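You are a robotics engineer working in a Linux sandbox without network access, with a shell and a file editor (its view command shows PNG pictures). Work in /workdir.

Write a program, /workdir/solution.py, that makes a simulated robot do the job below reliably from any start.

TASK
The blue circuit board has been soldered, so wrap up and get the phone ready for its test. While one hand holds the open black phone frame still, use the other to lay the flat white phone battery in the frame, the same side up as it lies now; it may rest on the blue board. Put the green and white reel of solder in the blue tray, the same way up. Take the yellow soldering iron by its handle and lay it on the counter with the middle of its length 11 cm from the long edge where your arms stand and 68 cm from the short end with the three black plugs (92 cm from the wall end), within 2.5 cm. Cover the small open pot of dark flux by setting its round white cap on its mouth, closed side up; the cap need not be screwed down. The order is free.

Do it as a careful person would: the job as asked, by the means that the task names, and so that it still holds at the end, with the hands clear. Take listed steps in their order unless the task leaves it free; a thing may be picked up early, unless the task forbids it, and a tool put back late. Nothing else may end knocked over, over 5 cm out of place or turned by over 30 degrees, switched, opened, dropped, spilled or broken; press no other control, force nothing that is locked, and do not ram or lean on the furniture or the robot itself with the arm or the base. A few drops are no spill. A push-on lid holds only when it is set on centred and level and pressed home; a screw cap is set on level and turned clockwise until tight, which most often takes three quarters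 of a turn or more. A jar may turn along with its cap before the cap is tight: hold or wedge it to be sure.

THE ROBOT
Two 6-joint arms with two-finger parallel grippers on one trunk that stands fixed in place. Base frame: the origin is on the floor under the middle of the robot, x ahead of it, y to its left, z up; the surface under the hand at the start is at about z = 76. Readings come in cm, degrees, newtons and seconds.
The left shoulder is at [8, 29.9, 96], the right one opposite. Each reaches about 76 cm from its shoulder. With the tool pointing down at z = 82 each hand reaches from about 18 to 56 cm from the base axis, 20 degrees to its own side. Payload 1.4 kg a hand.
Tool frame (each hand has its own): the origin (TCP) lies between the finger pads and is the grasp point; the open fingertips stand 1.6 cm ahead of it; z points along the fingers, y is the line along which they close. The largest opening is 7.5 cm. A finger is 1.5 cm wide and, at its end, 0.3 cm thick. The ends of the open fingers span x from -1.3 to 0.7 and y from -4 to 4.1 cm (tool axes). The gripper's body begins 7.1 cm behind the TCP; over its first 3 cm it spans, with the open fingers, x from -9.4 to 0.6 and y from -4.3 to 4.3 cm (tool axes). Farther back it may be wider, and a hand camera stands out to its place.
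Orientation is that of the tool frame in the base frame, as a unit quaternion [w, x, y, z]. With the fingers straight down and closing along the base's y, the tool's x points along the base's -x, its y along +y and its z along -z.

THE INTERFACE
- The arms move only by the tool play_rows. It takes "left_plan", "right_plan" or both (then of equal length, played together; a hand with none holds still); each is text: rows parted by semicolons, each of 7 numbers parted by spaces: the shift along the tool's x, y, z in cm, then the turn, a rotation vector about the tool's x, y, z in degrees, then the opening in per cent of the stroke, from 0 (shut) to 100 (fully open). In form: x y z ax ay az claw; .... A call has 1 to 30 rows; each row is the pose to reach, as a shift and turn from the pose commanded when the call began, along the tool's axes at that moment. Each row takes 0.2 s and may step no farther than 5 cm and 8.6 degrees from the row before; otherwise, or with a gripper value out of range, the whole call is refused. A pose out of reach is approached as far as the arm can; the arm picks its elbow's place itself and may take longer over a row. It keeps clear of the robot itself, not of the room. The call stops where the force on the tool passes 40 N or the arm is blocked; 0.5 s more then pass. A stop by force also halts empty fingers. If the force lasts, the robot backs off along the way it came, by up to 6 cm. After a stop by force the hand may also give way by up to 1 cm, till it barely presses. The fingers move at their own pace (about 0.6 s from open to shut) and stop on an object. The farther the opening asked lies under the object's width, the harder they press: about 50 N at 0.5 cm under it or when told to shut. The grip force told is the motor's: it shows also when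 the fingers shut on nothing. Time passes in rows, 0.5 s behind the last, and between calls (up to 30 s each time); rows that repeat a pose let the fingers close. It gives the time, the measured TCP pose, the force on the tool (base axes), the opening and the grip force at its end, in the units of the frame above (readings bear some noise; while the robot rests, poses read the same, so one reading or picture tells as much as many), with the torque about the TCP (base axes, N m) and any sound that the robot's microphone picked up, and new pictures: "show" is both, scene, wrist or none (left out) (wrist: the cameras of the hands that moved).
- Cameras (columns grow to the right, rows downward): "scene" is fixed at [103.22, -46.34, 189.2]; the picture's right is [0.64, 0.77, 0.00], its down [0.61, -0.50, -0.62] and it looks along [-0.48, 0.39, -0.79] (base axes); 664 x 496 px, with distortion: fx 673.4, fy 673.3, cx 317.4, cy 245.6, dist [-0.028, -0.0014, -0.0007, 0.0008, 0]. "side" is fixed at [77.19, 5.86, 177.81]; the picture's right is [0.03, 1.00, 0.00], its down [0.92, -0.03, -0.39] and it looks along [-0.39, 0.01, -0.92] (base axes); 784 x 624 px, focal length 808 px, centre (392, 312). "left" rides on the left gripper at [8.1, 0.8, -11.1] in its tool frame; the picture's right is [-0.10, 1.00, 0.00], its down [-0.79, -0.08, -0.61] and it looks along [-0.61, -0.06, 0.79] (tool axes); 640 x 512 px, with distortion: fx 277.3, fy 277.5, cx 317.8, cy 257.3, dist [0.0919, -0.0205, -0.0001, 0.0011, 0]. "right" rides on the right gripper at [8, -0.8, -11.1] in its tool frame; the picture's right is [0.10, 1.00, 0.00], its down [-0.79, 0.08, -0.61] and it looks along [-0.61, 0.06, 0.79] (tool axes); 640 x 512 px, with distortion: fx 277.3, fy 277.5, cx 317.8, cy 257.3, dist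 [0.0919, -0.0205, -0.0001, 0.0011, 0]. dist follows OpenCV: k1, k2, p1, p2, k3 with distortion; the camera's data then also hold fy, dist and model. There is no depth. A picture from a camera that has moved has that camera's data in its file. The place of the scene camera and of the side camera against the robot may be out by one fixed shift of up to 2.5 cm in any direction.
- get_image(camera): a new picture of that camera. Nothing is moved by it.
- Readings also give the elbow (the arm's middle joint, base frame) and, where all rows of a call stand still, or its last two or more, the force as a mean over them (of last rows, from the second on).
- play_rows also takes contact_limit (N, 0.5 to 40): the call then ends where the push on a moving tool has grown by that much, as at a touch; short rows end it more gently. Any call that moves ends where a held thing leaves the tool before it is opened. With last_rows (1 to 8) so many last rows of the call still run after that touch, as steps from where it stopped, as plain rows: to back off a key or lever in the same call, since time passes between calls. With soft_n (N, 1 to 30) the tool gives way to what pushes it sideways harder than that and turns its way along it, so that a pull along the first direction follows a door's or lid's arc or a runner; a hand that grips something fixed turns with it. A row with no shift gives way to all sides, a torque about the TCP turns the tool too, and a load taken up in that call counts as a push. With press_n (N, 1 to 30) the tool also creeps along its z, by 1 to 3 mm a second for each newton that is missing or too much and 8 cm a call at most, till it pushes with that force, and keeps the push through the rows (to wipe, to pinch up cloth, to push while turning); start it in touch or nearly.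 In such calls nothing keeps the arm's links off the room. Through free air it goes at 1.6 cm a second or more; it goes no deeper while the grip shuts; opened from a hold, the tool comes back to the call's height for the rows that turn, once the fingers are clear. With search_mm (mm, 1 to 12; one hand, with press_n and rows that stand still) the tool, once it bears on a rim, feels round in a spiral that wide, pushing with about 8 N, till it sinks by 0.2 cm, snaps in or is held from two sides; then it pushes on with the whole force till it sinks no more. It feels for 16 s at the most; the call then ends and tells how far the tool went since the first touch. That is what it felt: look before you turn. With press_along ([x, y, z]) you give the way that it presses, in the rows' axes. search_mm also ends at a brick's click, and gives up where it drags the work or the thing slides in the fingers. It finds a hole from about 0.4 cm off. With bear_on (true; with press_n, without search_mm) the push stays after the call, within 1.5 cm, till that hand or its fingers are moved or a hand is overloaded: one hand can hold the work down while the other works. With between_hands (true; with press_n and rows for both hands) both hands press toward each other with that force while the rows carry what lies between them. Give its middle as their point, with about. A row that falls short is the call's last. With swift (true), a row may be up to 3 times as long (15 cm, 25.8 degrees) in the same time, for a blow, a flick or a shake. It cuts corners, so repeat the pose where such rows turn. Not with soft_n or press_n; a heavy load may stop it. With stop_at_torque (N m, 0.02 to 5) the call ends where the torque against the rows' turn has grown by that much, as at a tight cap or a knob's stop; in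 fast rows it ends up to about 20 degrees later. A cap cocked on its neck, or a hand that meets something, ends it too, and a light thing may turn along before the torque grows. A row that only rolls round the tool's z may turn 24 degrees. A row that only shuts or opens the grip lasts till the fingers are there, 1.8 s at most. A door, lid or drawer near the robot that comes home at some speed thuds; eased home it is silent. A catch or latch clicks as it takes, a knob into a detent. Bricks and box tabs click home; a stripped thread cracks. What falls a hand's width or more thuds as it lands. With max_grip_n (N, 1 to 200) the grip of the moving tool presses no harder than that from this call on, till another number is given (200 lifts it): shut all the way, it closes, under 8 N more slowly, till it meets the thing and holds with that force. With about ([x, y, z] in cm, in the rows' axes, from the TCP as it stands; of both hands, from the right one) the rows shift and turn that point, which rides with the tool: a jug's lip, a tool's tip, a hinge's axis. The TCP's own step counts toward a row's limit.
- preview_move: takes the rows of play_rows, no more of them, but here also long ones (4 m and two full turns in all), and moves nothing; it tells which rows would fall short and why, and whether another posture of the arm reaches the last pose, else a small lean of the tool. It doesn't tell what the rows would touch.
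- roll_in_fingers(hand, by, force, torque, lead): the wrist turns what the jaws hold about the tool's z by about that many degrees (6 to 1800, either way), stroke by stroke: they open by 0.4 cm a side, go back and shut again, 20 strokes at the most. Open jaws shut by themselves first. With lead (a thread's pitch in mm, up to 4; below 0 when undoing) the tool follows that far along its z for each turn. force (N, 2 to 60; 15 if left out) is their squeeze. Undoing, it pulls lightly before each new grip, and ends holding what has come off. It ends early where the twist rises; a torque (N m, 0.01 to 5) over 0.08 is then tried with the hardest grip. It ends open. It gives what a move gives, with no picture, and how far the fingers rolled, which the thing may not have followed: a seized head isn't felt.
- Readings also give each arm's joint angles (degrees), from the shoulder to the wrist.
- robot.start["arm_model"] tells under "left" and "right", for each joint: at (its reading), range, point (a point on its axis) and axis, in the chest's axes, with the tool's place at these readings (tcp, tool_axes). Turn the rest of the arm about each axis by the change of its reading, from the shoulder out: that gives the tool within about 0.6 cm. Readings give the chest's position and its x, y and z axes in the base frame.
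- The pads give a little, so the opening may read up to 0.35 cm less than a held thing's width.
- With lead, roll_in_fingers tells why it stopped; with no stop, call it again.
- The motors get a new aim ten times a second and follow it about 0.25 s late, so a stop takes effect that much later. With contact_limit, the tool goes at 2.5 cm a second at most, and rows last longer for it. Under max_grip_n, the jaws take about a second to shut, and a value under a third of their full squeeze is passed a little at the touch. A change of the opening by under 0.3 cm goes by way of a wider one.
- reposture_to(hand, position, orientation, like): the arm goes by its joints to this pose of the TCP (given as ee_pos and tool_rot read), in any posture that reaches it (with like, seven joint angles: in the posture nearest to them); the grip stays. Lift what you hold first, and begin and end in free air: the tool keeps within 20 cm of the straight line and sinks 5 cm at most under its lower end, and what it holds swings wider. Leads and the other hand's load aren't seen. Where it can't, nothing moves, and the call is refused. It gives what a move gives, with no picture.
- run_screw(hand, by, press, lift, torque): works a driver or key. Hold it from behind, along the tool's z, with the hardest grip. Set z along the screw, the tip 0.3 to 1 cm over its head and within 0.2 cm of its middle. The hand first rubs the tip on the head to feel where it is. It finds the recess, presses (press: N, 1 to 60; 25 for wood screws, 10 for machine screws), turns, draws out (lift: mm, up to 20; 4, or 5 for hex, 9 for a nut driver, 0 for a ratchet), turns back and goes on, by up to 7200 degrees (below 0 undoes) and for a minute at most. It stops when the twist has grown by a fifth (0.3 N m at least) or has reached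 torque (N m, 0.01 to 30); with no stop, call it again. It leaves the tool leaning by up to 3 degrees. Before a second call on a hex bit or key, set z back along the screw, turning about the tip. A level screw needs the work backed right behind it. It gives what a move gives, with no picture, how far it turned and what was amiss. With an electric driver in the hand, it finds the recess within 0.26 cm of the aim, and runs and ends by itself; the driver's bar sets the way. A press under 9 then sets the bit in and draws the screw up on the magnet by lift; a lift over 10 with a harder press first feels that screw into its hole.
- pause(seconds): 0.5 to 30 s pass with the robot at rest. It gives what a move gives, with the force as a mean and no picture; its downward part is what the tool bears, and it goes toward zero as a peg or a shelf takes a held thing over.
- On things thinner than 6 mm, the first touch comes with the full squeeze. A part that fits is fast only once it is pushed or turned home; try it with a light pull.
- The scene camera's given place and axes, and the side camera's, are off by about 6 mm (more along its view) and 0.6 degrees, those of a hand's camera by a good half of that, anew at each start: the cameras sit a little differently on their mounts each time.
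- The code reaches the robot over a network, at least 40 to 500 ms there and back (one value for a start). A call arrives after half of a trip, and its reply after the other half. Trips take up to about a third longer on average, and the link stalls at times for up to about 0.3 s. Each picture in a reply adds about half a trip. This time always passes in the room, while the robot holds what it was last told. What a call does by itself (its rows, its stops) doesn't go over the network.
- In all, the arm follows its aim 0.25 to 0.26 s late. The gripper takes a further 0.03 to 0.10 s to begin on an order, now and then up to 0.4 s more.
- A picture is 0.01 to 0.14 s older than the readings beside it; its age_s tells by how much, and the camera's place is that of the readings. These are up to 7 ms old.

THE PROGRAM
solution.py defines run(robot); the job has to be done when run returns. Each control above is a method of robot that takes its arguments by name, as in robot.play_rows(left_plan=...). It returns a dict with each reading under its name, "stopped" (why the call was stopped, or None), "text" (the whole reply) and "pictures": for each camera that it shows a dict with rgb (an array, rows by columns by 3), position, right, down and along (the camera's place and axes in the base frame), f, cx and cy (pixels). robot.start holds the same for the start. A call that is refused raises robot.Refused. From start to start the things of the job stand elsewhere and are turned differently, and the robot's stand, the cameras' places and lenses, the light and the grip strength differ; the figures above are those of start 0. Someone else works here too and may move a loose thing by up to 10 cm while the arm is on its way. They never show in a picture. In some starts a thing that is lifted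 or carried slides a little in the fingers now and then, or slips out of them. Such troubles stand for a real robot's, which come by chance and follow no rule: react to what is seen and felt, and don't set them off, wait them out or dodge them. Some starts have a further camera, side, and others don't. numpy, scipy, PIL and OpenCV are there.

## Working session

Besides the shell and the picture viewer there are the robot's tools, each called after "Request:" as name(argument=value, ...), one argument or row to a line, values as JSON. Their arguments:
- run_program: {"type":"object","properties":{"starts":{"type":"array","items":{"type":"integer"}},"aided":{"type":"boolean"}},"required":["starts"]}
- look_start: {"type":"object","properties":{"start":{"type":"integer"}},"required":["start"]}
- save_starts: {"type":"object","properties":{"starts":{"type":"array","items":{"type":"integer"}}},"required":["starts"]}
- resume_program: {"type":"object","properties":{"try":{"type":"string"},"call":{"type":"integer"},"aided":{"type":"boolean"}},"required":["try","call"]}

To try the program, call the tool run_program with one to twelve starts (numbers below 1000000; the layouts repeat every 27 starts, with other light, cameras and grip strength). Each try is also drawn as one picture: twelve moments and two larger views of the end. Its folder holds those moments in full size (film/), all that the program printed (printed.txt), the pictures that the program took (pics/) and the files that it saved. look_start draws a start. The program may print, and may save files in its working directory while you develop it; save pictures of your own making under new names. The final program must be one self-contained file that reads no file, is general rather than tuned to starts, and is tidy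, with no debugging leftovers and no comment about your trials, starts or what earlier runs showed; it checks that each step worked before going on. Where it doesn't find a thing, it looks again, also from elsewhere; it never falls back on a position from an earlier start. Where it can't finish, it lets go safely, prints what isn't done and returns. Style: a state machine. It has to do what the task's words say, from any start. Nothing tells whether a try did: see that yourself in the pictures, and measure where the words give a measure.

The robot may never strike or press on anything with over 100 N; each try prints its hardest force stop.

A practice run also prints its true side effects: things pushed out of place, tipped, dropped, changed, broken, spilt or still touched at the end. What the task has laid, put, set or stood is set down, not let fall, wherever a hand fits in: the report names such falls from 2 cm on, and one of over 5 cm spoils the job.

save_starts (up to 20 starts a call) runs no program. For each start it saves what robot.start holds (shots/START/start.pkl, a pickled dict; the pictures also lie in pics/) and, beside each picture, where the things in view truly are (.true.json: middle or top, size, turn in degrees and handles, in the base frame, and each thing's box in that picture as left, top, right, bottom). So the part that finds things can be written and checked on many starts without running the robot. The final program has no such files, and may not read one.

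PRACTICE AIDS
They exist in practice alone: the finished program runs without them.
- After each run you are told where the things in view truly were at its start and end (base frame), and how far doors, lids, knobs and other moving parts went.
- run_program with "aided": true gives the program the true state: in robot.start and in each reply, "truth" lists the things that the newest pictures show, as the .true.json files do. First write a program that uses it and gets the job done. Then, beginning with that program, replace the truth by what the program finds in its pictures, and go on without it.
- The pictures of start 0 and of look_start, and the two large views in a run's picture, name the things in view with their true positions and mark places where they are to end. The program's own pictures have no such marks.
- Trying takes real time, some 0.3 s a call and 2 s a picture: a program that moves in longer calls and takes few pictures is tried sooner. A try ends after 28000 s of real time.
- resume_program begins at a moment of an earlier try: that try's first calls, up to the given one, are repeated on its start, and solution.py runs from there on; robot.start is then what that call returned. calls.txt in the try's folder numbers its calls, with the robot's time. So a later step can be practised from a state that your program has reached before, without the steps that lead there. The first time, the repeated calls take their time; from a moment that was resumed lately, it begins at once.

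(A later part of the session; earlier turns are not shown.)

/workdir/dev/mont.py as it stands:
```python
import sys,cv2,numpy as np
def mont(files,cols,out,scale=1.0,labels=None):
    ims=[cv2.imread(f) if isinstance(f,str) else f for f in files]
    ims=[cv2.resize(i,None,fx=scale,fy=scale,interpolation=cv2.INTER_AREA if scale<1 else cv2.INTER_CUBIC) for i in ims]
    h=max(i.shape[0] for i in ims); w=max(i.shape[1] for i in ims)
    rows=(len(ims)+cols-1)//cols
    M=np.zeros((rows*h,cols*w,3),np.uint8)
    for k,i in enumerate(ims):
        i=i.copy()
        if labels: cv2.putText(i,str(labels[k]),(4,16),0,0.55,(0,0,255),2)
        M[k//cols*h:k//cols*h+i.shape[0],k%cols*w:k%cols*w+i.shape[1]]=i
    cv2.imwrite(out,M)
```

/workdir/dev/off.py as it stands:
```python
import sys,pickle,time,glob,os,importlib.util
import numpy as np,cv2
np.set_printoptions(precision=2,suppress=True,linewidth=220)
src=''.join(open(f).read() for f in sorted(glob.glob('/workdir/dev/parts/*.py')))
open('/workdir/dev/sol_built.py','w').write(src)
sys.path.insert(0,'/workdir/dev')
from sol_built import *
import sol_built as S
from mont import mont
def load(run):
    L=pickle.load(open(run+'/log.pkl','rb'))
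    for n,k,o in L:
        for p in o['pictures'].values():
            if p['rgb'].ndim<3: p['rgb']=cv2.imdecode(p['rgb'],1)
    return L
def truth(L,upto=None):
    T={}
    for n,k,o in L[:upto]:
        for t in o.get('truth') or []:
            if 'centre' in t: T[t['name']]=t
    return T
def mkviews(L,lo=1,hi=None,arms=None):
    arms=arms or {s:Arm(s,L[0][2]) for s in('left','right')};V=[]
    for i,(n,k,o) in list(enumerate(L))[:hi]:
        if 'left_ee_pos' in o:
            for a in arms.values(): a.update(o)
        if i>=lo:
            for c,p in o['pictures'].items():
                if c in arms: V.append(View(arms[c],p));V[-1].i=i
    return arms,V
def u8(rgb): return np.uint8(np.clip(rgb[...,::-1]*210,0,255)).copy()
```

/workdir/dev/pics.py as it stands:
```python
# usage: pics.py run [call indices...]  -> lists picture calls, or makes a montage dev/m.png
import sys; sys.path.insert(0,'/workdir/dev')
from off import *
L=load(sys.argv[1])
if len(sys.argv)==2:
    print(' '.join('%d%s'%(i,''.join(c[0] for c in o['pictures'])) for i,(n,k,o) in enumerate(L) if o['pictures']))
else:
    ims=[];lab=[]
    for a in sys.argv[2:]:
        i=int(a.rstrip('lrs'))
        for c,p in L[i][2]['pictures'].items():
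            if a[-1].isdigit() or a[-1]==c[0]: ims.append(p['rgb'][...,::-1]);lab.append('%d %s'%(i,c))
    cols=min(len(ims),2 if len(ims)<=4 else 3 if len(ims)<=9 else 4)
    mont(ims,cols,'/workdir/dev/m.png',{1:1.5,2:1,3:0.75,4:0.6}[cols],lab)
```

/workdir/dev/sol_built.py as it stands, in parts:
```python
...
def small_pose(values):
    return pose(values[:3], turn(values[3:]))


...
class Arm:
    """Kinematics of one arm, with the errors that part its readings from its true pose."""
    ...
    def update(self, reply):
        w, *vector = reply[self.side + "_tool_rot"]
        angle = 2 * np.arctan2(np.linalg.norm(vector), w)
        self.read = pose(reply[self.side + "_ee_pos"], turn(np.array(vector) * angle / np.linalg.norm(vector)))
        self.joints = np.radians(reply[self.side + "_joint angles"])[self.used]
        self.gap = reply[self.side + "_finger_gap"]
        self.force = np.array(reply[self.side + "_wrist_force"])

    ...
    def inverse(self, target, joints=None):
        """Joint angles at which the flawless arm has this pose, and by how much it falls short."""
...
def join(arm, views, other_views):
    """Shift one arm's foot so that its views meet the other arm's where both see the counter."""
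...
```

View /workdir/dev/m.png

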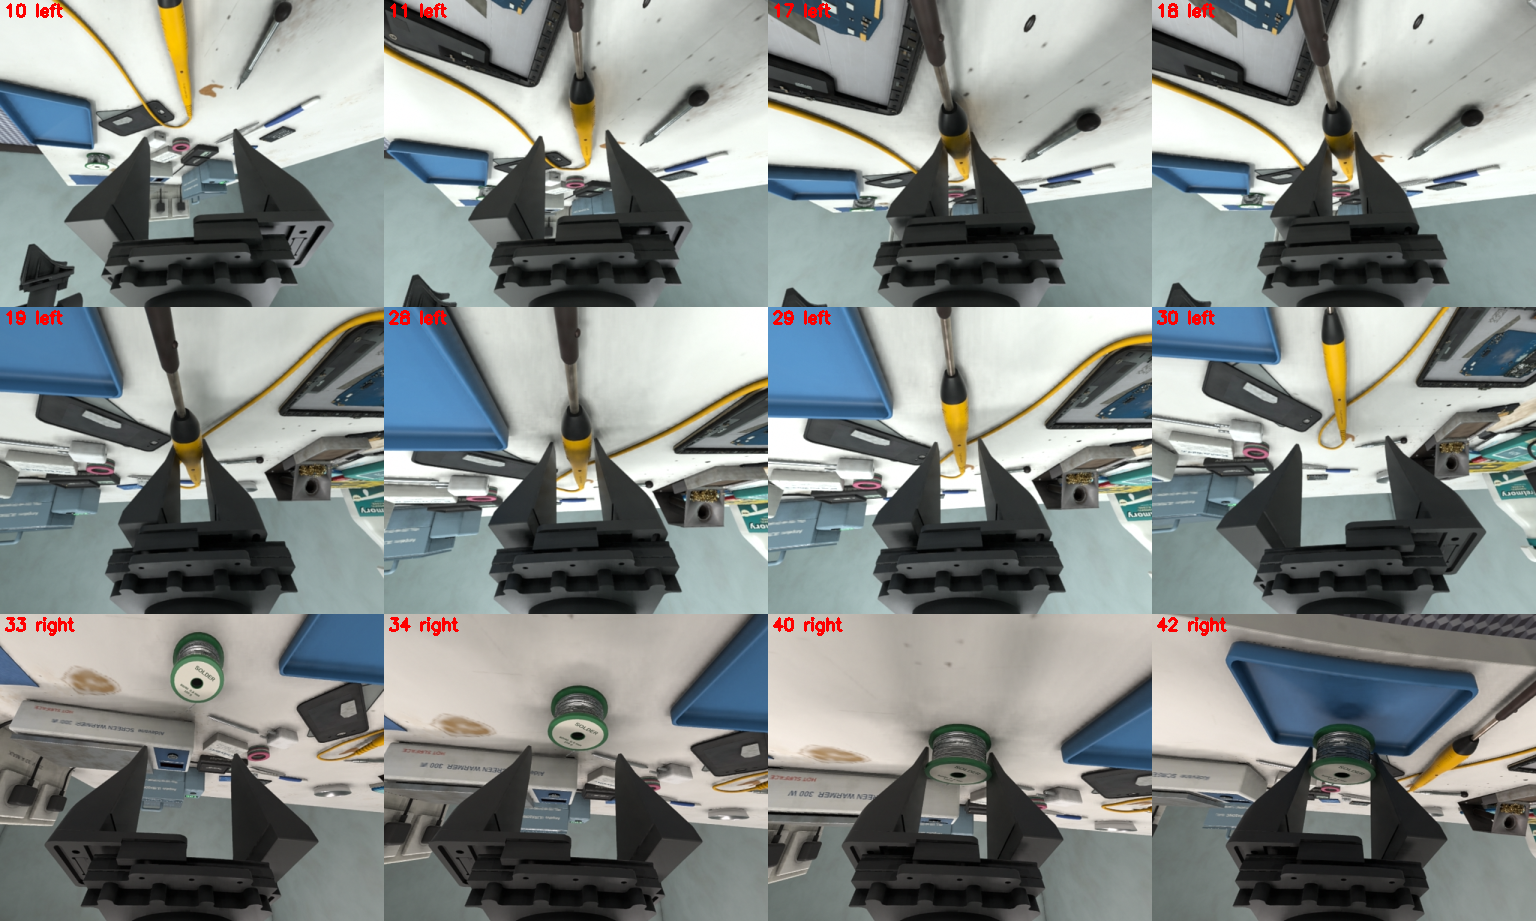

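```bash
cd /workdir && cat > dev/j1.py <<'E'
import sys; sys.path.insert(0,'/workdir/dev')
from off import *
L=load(sys.argv[1]);side=sys.argv[2];lo,hi=int(sys.argv[3]),int(sys.argv[4])
a=Arm(side,L[0][2])
def series(C):
    out=[]
    for i,(n,k,o) in list(enumerate(L))[1:hi]:
        if side+'_plan' in k:
            r=np.array(k[side+'_plan'].split(';')[-1].split(),float)
            C=C@small_pose(np.r_[r[:3],np.radians(r[3:6])]);a.update(o)
            qc=a.inverse(C,a.joints)[0];qr=a.inverse(a.read,a.joints)[0]
            out.append((i,np.degrees(qc),np.degrees(qr),len(k[side+'_plan'].split(';')),np.degrees(a.joints)))
    return out
a.update(L[0][2]);C0=a.read.copy()
S=series(C0)
for p,s in zip(S,S[1:]):
    if s[0]>=lo: print('%3d n%2d'%(s[0],s[3]),'dcmd',' '.join('%6.2f'%v for v in s[1]-p[1]),' dq',' '.join('%6.2f'%v for v in s[2]-p[2]),' lag',' '.join('%5.2f'%v for v in s[1]-s[2]))
E
python3 dev/j1.py runs/007_start0 left 2 67; echo; python3 dev/j1.py runs/007_start0 right 33 77
```

```text
  2 n 4 dcmd  -4.31  19.71 -25.47  -0.68  -0.50  -4.53  dq  -4.03  19.01 -24.74  -0.96   0.11  -4.36  lag -0.10  1.17 -1.19 -0.22 -0.29 -0.22
  3 n 7 dcmd   0.19  -3.59  16.73 -26.90   1.19  10.19  dq   0.08  -2.24  16.13 -27.39   0.46   9.80  lag  0.01 -0.18 -0.60  0.27  0.44  0.17
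  4 n10 dcmd  15.97  -2.57  -0.46  18.47   8.78  61.11  dq  15.81  -2.35  -1.39  18.71   9.04  61.10  lag  0.17 -0.41  0.33  0.03  0.19  0.18
  5 n17 dcmd -11.60  -9.22  17.13  -9.03 -23.18 -130.80  dq -11.23  -8.88  17.36  -9.01 -22.71 -130.50  lag -0.20 -0.75  0.11  0.00 -0.28 -0.13
  6 n 7 dcmd  23.47  14.09 -30.30  12.40  13.85  67.79  dq  23.27  12.14 -28.66  11.56  13.01  67.44  lag -0.00  1.20 -1.53  0.84  0.56  0.22
  7 n 7 dcmd   1.22   5.15   1.43 -21.30  -0.84  -3.45  dq   1.12   6.09  -0.93 -19.74  -0.11  -2.80  lag  0.09  0.26  0.83 -0.72 -0.18 -0.43
  8 n 6 dcmd   1.55 -12.94  10.28  26.55   1.09  25.62  dq   1.63 -12.74  11.87  25.29   1.06  25.05  lag  0.01  0.06 -0.76  0.53 -0.14  0.15
  9 n 1 dcmd  -0.00  -0.00   0.00  -0.00  -0.00  -0.00  dq   0.04  -0.18   0.36  -0.03   0.06   0.04  lag -0.02  0.24 -1.12  0.56 -0.20  0.11
 10 n10 dcmd  -6.49  28.36 -30.12 -18.79 -21.56 -60.97  dq  -6.27  30.60 -35.38 -16.01 -21.40 -60.48  lag -0.24 -2.00  4.14 -2.22 -0.36 -0.39
 11 n 3 dcmd  -0.22  -1.66  15.59 -13.65  -0.17  -0.59  dq  -0.21  -4.22  20.42 -16.17  -0.17  -0.60  lag -0.26  0.56 -0.69  0.31 -0.36 -0.38
 12 n 1 dcmd  -0.02   1.96  -1.12  -0.57  -0.00   0.01  dq  -0.03   1.94  -1.72  -0.13   0.15   0.09  lag -0.25  0.58 -0.10 -0.13 -0.51 -0.46
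 13 n 1 dcmd   0.01   0.53   1.68  -2.05  -0.15  -0.08  dq  -0.13   0.08   1.49  -2.14  -0.37  -0.43  lag -0.11  1.04  0.10 -0.04 -0.30 -0.10
 14 n 1 dcmd   0.14   0.85   0.89  -0.99   0.21   0.35  dq   0.07   2.04  -0.26  -0.13   0.06   0.18  lag -0.04 -0.16  1.25 -0.89 -0.15  0.07
 15 n 1 dcmd   0.07  -0.51   1.91  -2.30   0.15   0.18  dq  -0.00  -0.12   1.19  -1.78  -0.06  -0.08  lag  0.03 -0.56  1.97 -1.41  0.06  0.32
 16 n 1 dcmd   0.07  -0.14   1.00  -1.05   0.21   0.25  dq   0.07  -0.18   1.29  -1.55  -0.01   0.36  lag  0.04 -0.52  1.68 -0.91  0.28  0.21
 17 n 3 dcmd  -0.00   0.00  -0.00   0.00  -0.00  -0.00  dq   0.04  -0.20   0.42  -0.51   0.13   0.23  lag -0.01 -0.32  1.26 -0.40  0.15 -0.03
 18 n 3 dcmd   0.00  -2.02  -2.98   5.00   0.00   0.00  dq   0.09  -0.92  -1.61   4.43  -0.02   0.17  lag -0.09 -1.42 -0.11  0.17  0.17 -0.19
 19 n19 dcmd  18.29  -8.16  12.24  -4.50  41.45  79.25  dq  17.78 -10.23  12.99  -4.85  40.78  78.49  lag  0.42  0.65 -0.86  0.53  0.84  0.56
 20 n 1 dcmd   0.47   1.97  -1.33   1.09   0.23   0.90  dq   0.60   2.20  -1.51   1.28   0.49   0.85  lag  0.28  0.42 -0.68  0.34  0.58  0.62
 21 n 1 dcmd  -0.12   0.72   1.47  -2.45  -0.24   0.04  dq  -0.05   0.47   0.50  -1.70  -0.14   0.08  lag  0.22  0.67  0.29 -0.41  0.48  0.57
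 22 n 1 dcmd  -0.06   0.71   1.34  -1.57  -0.10  -0.03  dq   0.01   1.20   1.41  -1.29   0.07   0.33  lag  0.15  0.18  0.22 -0.70  0.32  0.20
 23 n 1 dcmd  -0.06   0.19   0.53  -1.56  -0.16  -0.37  dq   0.05   0.10   0.04  -1.38   0.01   0.07  lag  0.04  0.28  0.71 -0.89  0.15 -0.24
 24 n 1 dcmd  -0.11   0.06   0.48  -0.14  -0.17  -0.44  dq  -0.05  -0.08   1.47  -1.06   0.02  -0.47  lag -0.01  0.42 -0.28  0.04 -0.04 -0.20
 25 n 1 dcmd  -0.05   0.66  -0.61   0.03  -0.19   0.04  dq   0.00  -0.05   0.20  -0.22  -0.09   0.01  lag -0.07  1.13 -1.09  0.29 -0.14 -0.17
 26 n 1 dcmd  -0.05   0.76  -0.81   0.20  -0.10   0.04  dq  -0.11   0.66  -1.22   0.71   0.00   0.04  lag -0.02  1.23 -0.68 -0.23 -0.25 -0.17
 27 n 1 dcmd   0.05   0.12   0.46  -0.58  -0.11  -0.00  dq   0.03   0.11  -0.11  -0.18  -0.03  -0.11  lag  0.01  1.24 -0.11 -0.63 -0.32 -0.05
 28 n 3 dcmd   0.00   0.00  -0.00   0.00   0.00   0.00  dq   0.04   0.34  -0.07  -0.24   0.03   0.16  lag -0.03  0.90 -0.04 -0.39 -0.36 -0.21
 29 n 4 dcmd  -0.05  -3.83  -4.41   8.22  -0.02  -0.05  dq  -0.09  -1.48  -4.85   8.04   0.05  -0.04  lag  0.01 -1.46  0.41 -0.21 -0.42 -0.22
 30 n 3 dcmd  -0.07  -2.38  -9.28  11.63  -0.03  -0.07  dq   0.11  -2.46  -9.43  11.91  -0.02  -0.13  lag -0.17 -1.37  0.56 -0.50 -0.43 -0.16
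 31 n 8 dcmd -35.86 -34.55  38.17  12.49 -21.91 -42.12  dq -36.04 -35.21  39.52  11.46 -21.95 -42.19  lag  0.01 -0.71 -0.79  0.53 -0.39 -0.09
 54 n 1 dcmd  -0.00   0.00  -0.00  -0.00   0.00  -0.00  dq  -0.02  -0.24   0.03  -0.13  -0.00  -0.01  lag  0.03 -0.47 -0.82  0.66 -0.38 -0.08
 55 n11 dcmd   0.57   7.88   7.35 -18.58  24.27  70.12  dq   0.39   7.06   6.90 -17.64  23.44  69.73  lag  0.20  0.35 -0.37 -0.28  0.45  0.31
 56 n 3 dcmd   0.02   5.61   5.40 -10.72   0.81   0.21  dq   0.02   5.64   4.76 -11.30   0.52   0.21  lag  0.21  0.32  0.26  0.30  0.74  0.32
 57 n 1 dcmd   0.05   0.91   1.55  -1.24   0.29   0.07  dq   0.04   0.89   1.39  -1.00   0.40   0.01  lag  0.22  0.35  0.42  0.07  0.64  0.38
 58 n 1 dcmd   0.01   1.34   0.95  -2.36  -0.10   0.04  dq   0.08   1.36   0.85  -2.14   0.09  -0.07  lag  0.15  0.33  0.52 -0.16  0.45  0.50
 59 n 1 dcmd  -0.07   1.15   0.68  -1.98  -0.19   0.12  dq  -0.04   1.31   0.46  -1.60  -0.05   0.42  lag  0.11  0.17  0.74 -0.53  0.31  0.19
 60 n 1 dcmd  -0.02   0.26   0.40  -0.97  -0.14  -0.30  dq  -0.01   0.21   0.39  -1.18  -0.01   0.04  lag  0.10  0.22  0.75 -0.32  0.19 -0.15
 61 n 1 dcmd  -0.02   0.36   0.15  -0.25  -0.12  -0.34  dq  -0.01   0.36   0.25  -0.37   0.04  -0.39  lag  0.09  0.22  0.65 -0.20  0.02 -0.09
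 62 n 1 dcmd  -0.00   0.42   0.07  -0.47  -0.16   0.05  dq   0.03   0.21  -0.04  -0.16   0.00   0.03  lag  0.06  0.43  0.76 -0.51 -0.14 -0.07
 63 n 1 dcmd  -0.03   0.37   0.17  -0.53  -0.17   0.02  dq   0.07   0.15  -0.04  -0.09  -0.01   0.00  lag -0.04  0.66  0.97 -0.95 -0.29 -0.05
 64 n 1 dcmd  -0.10   0.34   0.23  -0.57  -0.15   0.02  dq  -0.01   0.01   0.01  -0.03  -0.00  -0.02  lag -0.12  0.98  1.19 -1.50 -0.44 -0.02
 65 n 3 dcmd   0.00   0.00  -0.00   0.00   0.00   0.00  dq  -0.03  -0.13   0.24  -0.11   0.08  -0.29  lag -0.09  1.11  0.95 -1.38 -0.53  0.27
 66 n 3 dcmd  -0.04  -3.79  -1.74   5.51  -0.01  -0.04  dq   0.04  -1.34  -0.10   3.55  -0.12   0.30  lag -0.17 -1.34 -0.68  0.57 -0.42 -0.08

 33 n 7 dcmd  31.66  -9.21  40.66 -63.23   2.13  14.98  dq  31.42 -10.94  40.99 -63.46   2.13  14.11  lag -0.00  0.76  0.50 -0.18  0.30  0.27
 34 n 3 dcmd   0.03   7.03   4.07  -9.68   0.04   0.90  dq   0.09   7.66   3.32  -8.94   0.23   1.02  lag -0.06  0.13  1.25 -0.92  0.11  0.15
 35 n 1 dcmd  -0.04   1.14   1.70  -3.45  -0.17  -0.12  dq  -0.02   1.10   1.75  -3.45   0.02  -0.03  lag -0.09  0.18  1.20 -0.92 -0.07  0.06
 36 n 1 dcmd  -0.03   1.63   0.65  -2.29  -0.19  -0.08  dq  -0.17   1.64   0.68  -2.43  -0.16  -0.00  lag  0.05  0.17  1.18 -0.78 -0.10 -0.02
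 37 n 1 dcmd   0.14   0.49   0.19  -0.57  -0.03  -0.08  dq   0.18   0.35   0.70  -0.94  -0.08  -0.04  lag  0.02  0.31  0.67 -0.41 -0.04 -0.06
 38 n 1 dcmd  -0.04   0.68  -0.31  -0.36   0.06  -0.05  dq  -0.07   0.71  -0.06  -0.07  -0.06  -0.05  lag  0.05  0.28  0.42 -0.70  0.08 -0.06
 39 n 1 dcmd   0.03   0.66  -0.05  -1.19   0.11  -0.00  dq   0.10   0.73  -0.20  -0.74   0.28   0.02  lag -0.03  0.21  0.57 -1.14 -0.09 -0.09
 40 n 3 dcmd  -0.00   0.00  -0.00   0.00  -0.00  -0.00  dq  -0.06   0.11   0.03  -0.50  -0.24  -0.00  lag  0.03  0.11  0.54 -0.64  0.15 -0.09
 41 n 3 dcmd   0.02  -4.73  -1.90   6.63   0.01   0.02  dq  -0.04  -3.36  -0.85   6.36  -0.02  -0.12  lag  0.10 -1.26 -0.51 -0.36  0.18  0.05
 42 n 9 dcmd  24.87  -1.97   1.09   1.80  12.66  21.72  dq  24.52  -3.03   1.65   1.71  12.02  21.00  lag  0.45 -0.20 -1.06 -0.27  0.82  0.77
 43 n 1 dcmd   0.43   1.97  -0.10  -1.42  -0.09   1.23  dq   0.38   1.16   0.02  -1.38   0.12   1.39  lag  0.50  0.60 -1.18 -0.31  0.61  0.60
 44 n 1 dcmd   0.07   1.68   0.29  -1.32  -0.22  -0.15  dq   0.25   1.72   0.05  -1.30   0.11   0.04  lag  0.32  0.57 -0.94 -0.32  0.28  0.41
 45 n 1 dcmd  -0.17   0.58   0.53  -0.91  -0.32  -0.18  dq  -0.07   0.71   0.02  -0.36  -0.35  -0.05  lag  0.22  0.43 -0.44 -0.87  0.31  0.28
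 46 n 1 dcmd  -0.10   0.19   0.63  -1.00   0.03  -0.13  dq  -0.05   0.40  -0.06  -0.84   0.07  -0.13  lag  0.17  0.21  0.25 -1.03  0.28  0.28
 47 n 1 dcmd  -0.05   0.00   0.77  -0.45  -0.03   0.00  dq   0.12  -0.02   1.10  -0.80   0.07   0.14  lag  0.00  0.23 -0.07 -0.68  0.18  0.14
 48 n 1 dcmd  -0.17   0.57  -0.14  -0.39  -0.10  -0.14  dq  -0.20   0.39   0.00  -0.57  -0.12  -0.08  lag  0.04  0.41 -0.21 -0.49  0.20  0.08
 49 n 1 dcmd   0.03   0.48  -0.05  -0.21   0.02  -0.06  dq  -0.04   0.13  -0.09  -0.14   0.05   0.05  lag  0.11  0.77 -0.16 -0.57  0.17 -0.04
 50 n 1 dcmd   0.07   0.40   0.06  -0.14  -0.03  -0.12  dq   0.22   0.21  -0.32  -0.10   0.15  -0.08  lag -0.04  0.96  0.22 -0.60 -0.02 -0.08
 51 n 3 dcmd  -0.00  -0.00   0.00  -0.00  -0.00  -0.00  dq  -0.09  -0.12   0.15  -0.19  -0.07   0.02  lag  0.05  1.08  0.07 -0.42  0.06 -0.10
 52 n 4 dcmd   0.01  -6.47  -3.28   9.75   0.01   0.01  dq   0.08  -4.69  -2.33   8.46   0.20  -0.02  lag -0.02 -0.71 -0.87  0.87 -0.13 -0.07
 53 n 3 dcmd  -0.02  -5.89  -6.32  12.21  -0.01  -0.02  dq   0.03  -6.00  -6.51  12.47  -0.09   0.04  lag -0.07 -0.60 -0.68  0.61 -0.06 -0.14
 68 n11 dcmd  13.92  33.53 -51.51  14.10 -31.80 -52.63  dq  13.79  31.70 -50.96  14.11 -31.49 -52.32  lag  0.06  1.23 -1.23  0.60 -0.36 -0.45
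 69 n 3 dcmd   0.19   3.67   7.06  -9.71  -0.44  -0.33  dq   0.11   5.01   4.66  -8.61  -0.67  -0.50  lag  0.14 -0.11  1.16 -0.50 -0.13 -0.27
 70 n 1 dcmd   0.07  -0.29   3.35  -3.10   0.22   0.17  dq   0.03   0.05   3.79  -3.09   0.07  -0.06  lag  0.18 -0.45  0.72 -0.51  0.01 -0.03
 71 n 1 dcmd   0.04   1.12   0.85  -2.76   0.15   0.24  dq   0.09   0.03   0.95  -2.93   0.02  -0.02  lag  0.13  0.64  0.63 -0.34  0.14  0.24
 72 n 1 dcmd  -0.04   1.07  -0.06   0.15   0.13   0.27  dq  -0.06   0.90   0.86  -0.71   0.00   0.32  lag  0.15  0.81 -0.29  0.52  0.27  0.19
 73 n 1 dcmd   0.02   0.65  -0.62   0.08   0.13  -0.05  dq  -0.12   0.73  -0.41   0.06  -0.08  -0.09  lag  0.28  0.73 -0.51  0.53  0.48  0.23
 74 n 1 dcmd   0.13   0.39   0.03  -0.69   0.21   0.04  dq   0.11   0.42  -0.73   0.05  -0.06   0.01  lag  0.30  0.69  0.25 -0.20  0.75  0.26
 75 n 1 dcmd   0.02  -0.02   0.74  -0.74   0.27   0.03  dq   0.14  -0.02   0.08  -0.55   0.60   0.24  lag  0.18  0.68  0.91 -0.39  0.41  0.05
 76 n 2 dcmd  -0.00   0.99   0.45  -1.43  -0.00  -0.00  dq  -0.04   0.10   0.45  -1.75  -0.08  -0.11  lag  0.22  1.57  0.91 -0.07  0.49  0.16
```

```bash
cd /workdir && python3 - <<'E'
import sys; sys.path.insert(0,'/workdir/dev')
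from off import *
L=load('/workdir/runs/007_start0')
for side,rng in (('right',range(33,44)),('left',range(55,67)),('left',range(1684,1706))):
  a=Arm(side,L[0][2])
  for i in rng:
    n,k,o=L[i];a.update(o)
    print(i,o['time'],k.get(side+'_plan','').split(';')[-1],'|',o[side+'_ee_pos'],o[side+'_tool_rot'],np.degrees(a.joints),np.degrees(a.inverse(a.read,a.joints)[0]-a.joints))
p=L[34][2]['pictures']['right'];print({k:v for k,v in p.items() if k!='rgb'})
print(L[10][2]['text'][:900])
E
```

```text
33 71.8  -7.308 22.827 10.496 -2.711 -31.652 -15.870 100.000 | [50.79, -28.12, 88.36] [0.277, -0.015, 0.961, -0.005] [  2.9  23.  102.2  22.7  91.6   0.6] [ 0.04 -0.01  0.09 -0.1   0.04  0.09]
34 73.3  3.098 0.203 5.124 0.059 1.422 0.820 100.000 | [50.93, -28.03, 82.16] [0.26, -0.007, 0.966, -0.005] [  3.1  30.7 105.7  13.6  91.9   1.7] [-0.07 -0.05 -0.09  0.06 -0.03  0.01]
35 74.3 0.618 0.023 1.034 -0.166 -0.611 -0.061 100.000 | [50.91, -28.05, 80.95] [0.265, -0.007, 0.964, -0.005] [  3.   31.8 107.3  10.2  91.8   1.7] [ 0.01 -0.05  0.05  0.    0.08 -0.03]
36 75.2 0.593 0.042 1.046 -0.172 0.002 -0.061 100.000 | [50.99, -28.13, 79.74] [0.266, -0.006, 0.964, -0.004] [  2.8  33.4 107.9   7.9  91.7   1.7] [ 0.05 -0.01  0.13 -0.13  0.02 -0.03]
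37 76.0 0.234 0.110 0.297 -0.092 0.113 -0.203 100.000 | [50.79, -27.98, 79.27] [0.265, -0.008, 0.964, -0.003] [  3.   33.8 108.7   6.8  91.7   1.7] [ 0.02 -0.06  0.03  0.03 -0.06 -0.07]
38 76.9 0.018 -0.044 0.337 0.080 0.005 -0.012 100.000 | [50.65, -28.03, 78.78] [0.26, -0.008, 0.965, -0.003] [  3.   34.4 108.7   6.8  91.7   1.7] [-0.05  0.05 -0.03 -0.04 -0.12 -0.11]
39 77.8 -0.115 0.003 0.410 0.085 -0.579 -0.011 100.000 | [50.86, -28.02, 78.44] [0.262, -0.008, 0.965, -0.005] [  3.1  35.1 108.6   5.9  91.9   1.6] [-0.05  0.08 -0.13  0.12 -0.04  0.01]
40 80.2  0.000 0.000 0.000 0.000 0.000 0.000 0.000 | [51.01, -27.99, 78.42] [0.265, -0.008, 0.964, -0.003] [  3.   35.3 108.5   5.6  91.7   1.6] [-0.01 -0.02 -0.   -0.09 -0.08  0.01]
41 81.7  -1.743 -0.032 -3.045 0.002 -0.001 0.000 0.000 | [50.0, -28.08, 80.44] [0.247, -0.009, 0.969, -0.004] [  3.   31.9 107.6  11.8  91.7   1.6] [-0.05  0.02  0.05  0.07 -0.1  -0.11]
42 84.2  3.204 16.566 -3.197 -0.465 -2.065 0.362 0.000 | [45.48, -12.04, 81.82] [0.268, -0.013, 0.963, -0.002] [ 27.5  28.9 109.4  13.4 103.6  22.5] [-0.03 -0.01 -0.1   0.18  0.03 -0.01]
43 85.2 0.664 0.494 0.996 -0.139 0.439 0.750 0.000 | [45.59, -11.59, 81.16] [0.27, -0.004, 0.963, 0.002] [ 27.9  30.1 109.3  12.2 103.8  23.8] [-0.05 -0.05  0.02 -0.   -0.06  0.08]
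55 100.3  -5.800 3.031 8.386 -19.222 -17.554 -69.019 100.000 | [45.06, 32.42, 86.89] [0.151, -0.566, 0.801, 0.123] [ -0.2  27.1  95.7  50.7 111.6  68.9] [ 0.02  0.07 -0.13  0.15 -0.03  0.19]
56 102.7  1.990 -0.157 5.327 -0.533 -0.668 -0.080 84.000 | [45.83, 32.56, 81.46] [0.16, -0.568, 0.798, 0.122] [ -0.2  32.7 100.5  39.4 112.1  69.3] [ 0.03  0.11 -0.17  0.15 -0.   -0.  ]
57 104.5 0.642 0.664 1.011 -1.129 0.114 0.450 84.000 | [45.12, 32.65, 80.36] [0.153, -0.566, 0.799, 0.131] [ -0.1  33.7 101.7  38.6 112.6  69.3] [-0.03 -0.    0.02 -0.06 -0.11  0.01]
58 105.4 0.514 -0.058 1.080 0.099 0.070 -0.061 84.000 | [45.08, 32.62, 79.19] [0.153, -0.565, 0.8, 0.132] [ -0.1  35.1 102.5  36.5 112.6  69.3] [ 0.06 -0.04  0.07 -0.1  -0.02 -0.06]
59 106.3 0.390 -0.075 0.891 0.159 0.132 -0.235 84.000 | [45.08, 32.62, 78.19] [0.152, -0.568, 0.798, 0.132] [ -0.1  36.4 103.   34.9 112.6  69.7] [ 0.02 -0.03  0.04 -0.1  -0.07 -0.04]
60 107.2 0.126 -0.047 0.274 0.306 0.031 0.155 84.000 | [45.25, 32.62, 77.93] [0.156, -0.569, 0.797, 0.129] [ -0.1  36.6 103.5  33.6 112.5  69.7] [ 0.01 -0.02 -0.07  0.03  0.02  0.  ]
61 108.1 0.174 0.119 0.247 -0.196 0.205 0.424 84.000 | [45.09, 32.65, 77.61] [0.154, -0.566, 0.799, 0.131] [ -0.1  37.  103.6  33.3 112.6  69.3] [-0.   -0.06  0.08 -0.05 -0.04  0.01]
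62 109.0 0.154 -0.043 0.258 0.035 0.161 -0.046 84.000 | [45.12, 32.63, 77.49] [0.154, -0.566, 0.799, 0.131] [ -0.1  37.2 103.6  33.1 112.5  69.3] [ 0.03 -0.05  0.04 -0.01  0.06  0.04]
63 109.8 0.146 -0.007 0.262 0.035 0.161 -0.046 84.000 | [45.14, 32.58, 77.41] [0.154, -0.566, 0.8, 0.131] [  0.   37.3 103.7  33.  112.5  69.4] [-0.   -0.   -0.09  0.    0.05 -0.05]
64 110.7 0.108 0.028 0.278 0.020 0.144 -0.111 84.000 | [45.14, 32.59, 77.4] [0.154, -0.566, 0.8, 0.131] [  0.   37.3 103.7  33.  112.5  69.4] [-0.02  0.01 -0.09 -0.02  0.05 -0.07]
65 113.8  0.000 0.000 0.000 0.000 0.000 0.000 0.000 | [45.04, 32.64, 77.4] [0.154, -0.564, 0.801, 0.132] [  0.   37.2 103.8  33.  112.7  69.1] [-0.05 -0.02  0.05 -0.13 -0.07 -0.06]
66 115.2  -1.184 0.095 -2.743 0.002 0.001 0.001 0.000 | [44.05, 32.57, 78.25] [0.139, -0.563, 0.802, 0.141] [ -0.1  35.8 103.8  36.4 112.4  69.2] [ 0.1   0.04 -0.05  0.02  0.11  0.15]
1684 1562.0  -23.954 6.961 9.995 37.402 -5.608 80.769 100.000 | [44.46, 43.51, 86.81] [0.255, -0.006, 0.967, -0.015] [-22.3  19.3 110.1  23.5  77.8 -18.7] [-0.06  0.01 -0.07 -0.01 -0.02  0.02]
1685 1563.6  2.815 0.462 4.843 0.274 1.413 0.845 73.333 | [44.85, 43.76, 81.59] [0.246, 0.006, 0.969, -0.016] [-22.4  26.7 112.6  14.8  77.6 -20.2] [ 0.05 -0.05  0.   -0.03  0.12 -0.01]
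1686 1565.3 0.970 0.058 0.826 -0.170 0.336 -0.445 73.333 | [44.21, 43.97, 80.27] [0.243, 0.002, 0.97, -0.018] [-23.1  27.8 114.4  12.4  77.4 -20.4] [ 0.03 -0.05  0.04 -0.05  0.03 -0.04]
1687 1566.7 0.414 -0.130 1.148 -0.279 -0.018 0.061 73.333 | [44.43, 43.99, 79.28] [0.244, 0.001, 0.97, -0.015] [-22.8  29.4 114.8  10.2  77.9 -20.2] [-0.04 -0.05 -0.02 -0.07 -0.07  0.04]
1688 1568.1 0.552 -0.161 0.924 0.082 0.094 0.087 73.333 | [44.36, 43.81, 78.02] [0.241, 0.002, 0.97, -0.016] [-22.7  31.2 115.4   8.   77.8 -20.1] [ 0.09 -0.04  0.    0.03  0.11 -0.01]
1689 1569.1 0.128 -0.001 0.277 -0.057 -0.241 0.009 73.333 | [44.42, 43.85, 77.84] [0.245, 0.003, 0.969, -0.015] [-22.6  31.3 115.9   6.8  77.8 -20.1] [-0.07  0.02 -0.03  0.14  0.   -0.1 ]
1690 1570.0 0.179 -0.043 0.239 0.025 0.229 -0.138 73.333 | [44.42, 43.8, 77.48] [0.245, 0.003, 0.969, -0.015] [-22.6  31.8 116.1   6.1  77.9 -20.1] [ 0.    0.04 -0.02  0.08 -0.07 -0.04]
1691 1570.9 0.181 0.008 0.237 0.025 0.229 -0.138 73.333 | [44.38, 43.78, 77.32] [0.243, 0.001, 0.97, -0.015] [-22.6  32.1 116.1   6.1  78.  -19.9] [ 0.05  0.01 -0.09  0.09 -0.01 -0.01]
1692 1573.8  0.000 0.000 0.000 0.000 0.000 0.000 0.000 | [44.4, 43.81, 77.31] [0.244, 0.0, 0.97, -0.014] [-22.6  32.1 116.1   6.   78.1 -19.9] [ 0.05  0.    0.01 -0.06 -0.02  0.1 ]
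1693 1575.7  -3.574 -0.216 -6.553 -0.002 0.003 0.002 0.000 | [44.02, 43.62, 83.49] [0.23, -0.001, 0.973, -0.02] [-22.5  24.  111.   21.   78.1 -19.8] [-0.02  0.03 -0.15  0.06 -0.04 -0.04]
1694 1578.1  -10.567 -10.678 4.140 -1.091 -1.144 0.575 0.000 | [55.39, 32.82, 86.06] [0.25, 0.006, 0.968, -0.009] [-3.9 36.7 85.4 29.1 87.  -3.8] [-0.06  0.02 -0.02 -0.03 -0.08 -0.07]
1695 1579.1 0.698 0.104 0.957 -0.062 1.209 -0.529 0.000 | [55.3, 32.96, 85.1] [0.241, 0.0, 0.97, -0.01] [-4.1 38.1 85.1 29.1 87.  -3.4] [-0.06 -0.01 -0.03 -0.04 -0.05  0.  ]
1696 1580.0 0.614 -0.027 1.027 -0.007 0.159 0.177 0.000 | [55.34, 32.94, 83.97] [0.24, 0.0, 0.971, -0.009] [-4.1 39.1 86.1 27.  87.2 -3.4] [ 0.02  0.07 -0.17  0.25 -0.1   0.04]
1697 1581.0 0.573 -0.011 0.857 0.105 0.020 0.150 0.000 | [55.31, 33.01, 83.12] [0.24, -0.001, 0.971, -0.009] [-4.2 39.8 86.8 25.6 87.  -3.4] [0.02 0.04 0.06 0.05 0.09 0.07]
1698 1581.9 0.210 -0.094 0.229 0.132 0.021 0.261 0.000 | [55.26, 32.84, 82.88] [0.24, 0.001, 0.971, -0.009] [-4.  39.9 87.3 25.1 87.1 -3.4] [0.03 0.03 0.   0.02 0.03 0.03]
1699 1582.8 0.166 0.076 0.249 0.077 0.019 0.039 0.000 | [55.12, 32.85, 82.32] [0.24, 0.004, 0.971, -0.009] [-3.9 40.2 88.3 23.9 87.1 -3.7] [-0.09 -0.04 -0.01  0.01 -0.06 -0.02]
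1700 1583.7 0.045 0.068 0.311 -0.005 0.016 -0.295 0.000 | [55.01, 33.0, 81.97] [0.235, 0.002, 0.972, -0.009] [-4.2 40.6 88.2 24.  87.  -3.7] [ 0.03  0.11 -0.17  0.21  0.04  0.01]
1701 1584.6 -0.050 -0.081 0.372 0.050 -0.566 -0.067 0.000 | [55.31, 32.8, 81.71] [0.24, 0.001, 0.971, -0.009] [-3.9 41.1 88.1 23.1 87.2 -3.4] [-0.01  0.02  0.04 -0.01 -0.05  0.08]
1702 1585.5 0.216 0.117 0.221 0.077 0.019 0.039 0.000 | [55.45, 32.99, 81.66] [0.245, 0.001, 0.97, -0.009] [-4.1 41.1 88.4 22.3 87.  -3.4] [-0.05 -0.02  0.13 -0.13  0.01 -0.11]
1703 1586.4 0.338 -0.074 0.148 0.077 0.602 0.033 0.000 | [55.36, 33.0, 81.51] [0.243, 0.0, 0.97, -0.009] [-4.1 41.2 88.7 22.1 87.1 -3.4] [-0.07 -0.   -0.07  0.07 -0.06 -0.02]
1704 1587.2 0.260 -0.083 0.193 0.104 0.381 0.147 0.000 | [55.37, 32.95, 81.5] [0.244, 0.001, 0.97, -0.009] [-4.1 41.2 88.8 22.  87.1 -3.4] [-0.01 -0.06 -0.02 -0.04 -0.07 -0.07]
1705 1588.7  0.000 0.000 0.000 0.000 0.000 0.000 64.000 | [55.12, 32.9, 81.27] [0.24, 0.002, 0.971, -0.009] [-4.1 41.2 89.2 22.  87.  -3.6] [ 0.05 -0.01 -0.07  0.04  0.06  0.04]
{'position': array([ 38.38, -28.9 ,  87.67]), 'right': array([-0.09,  0.99, -0.06]), 'down': array([0.37, 0.09, 0.92]), 'along': array([ 0.92,  0.06, -0.38]), 'f': 277.3, 'cx': 317.8, 'cy': 257.3, 'fy': 277.5, 'dist': array([ 0.09, -0.02, -0.  ,  0.  ,  0.  ]), 'model': 'radial', 'age_s': 0.099}
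time: 38.5
left_ee_pos: [58.88, 10.01, 86.93]
left_tool_rot: [0.208, 0.475, 0.843, -0.143]
left_wrist_force: [7.2, -2.1, 0.7]
left_wrist_torque: [0.06, 0.11, 0.06]
left_finger_gap: 7.49
left_grasp_force: 0.1
left_joint angles: [17.2, 66.6, 0.0, 28.1, 64.4, 69.1, -37.7]
left_elbow: [31.03, 22.17, 106.55]
right_ee_pos: [38.02, -48.41, 97.69]
right_tool_rot: [-0.009, 0.131, 0.991, 0.008]
right_wrist_force: [4.5, -2.7, 0.9]
right_wrist_torque: [0.01, -0.03, -0.03]
right_finger_gap: 7.5
right_grasp_force: 0.2
right_joint angles: [-28.5, 34.1, 0.0, 61.1, 86.1, 89.5, -13.5]
right_elbow: [20.46, -38.21, 117.82]
left joints allow a turn about the tool's z of: [80.0, -10.0]
chest position: [0.0, 0.0, 96.0]
chest axes: [[1.0, 0.0, 0.0], [0.0, 1.0, 0.0], [0.0, 0.0, 1.0]]
```

```bash
cd /workdir && python3 dev/pics.py runs/007_start0 55 56 65 68 69 76 1684 1685 1692 1694 1705 1706
```

```text
(no output)
```

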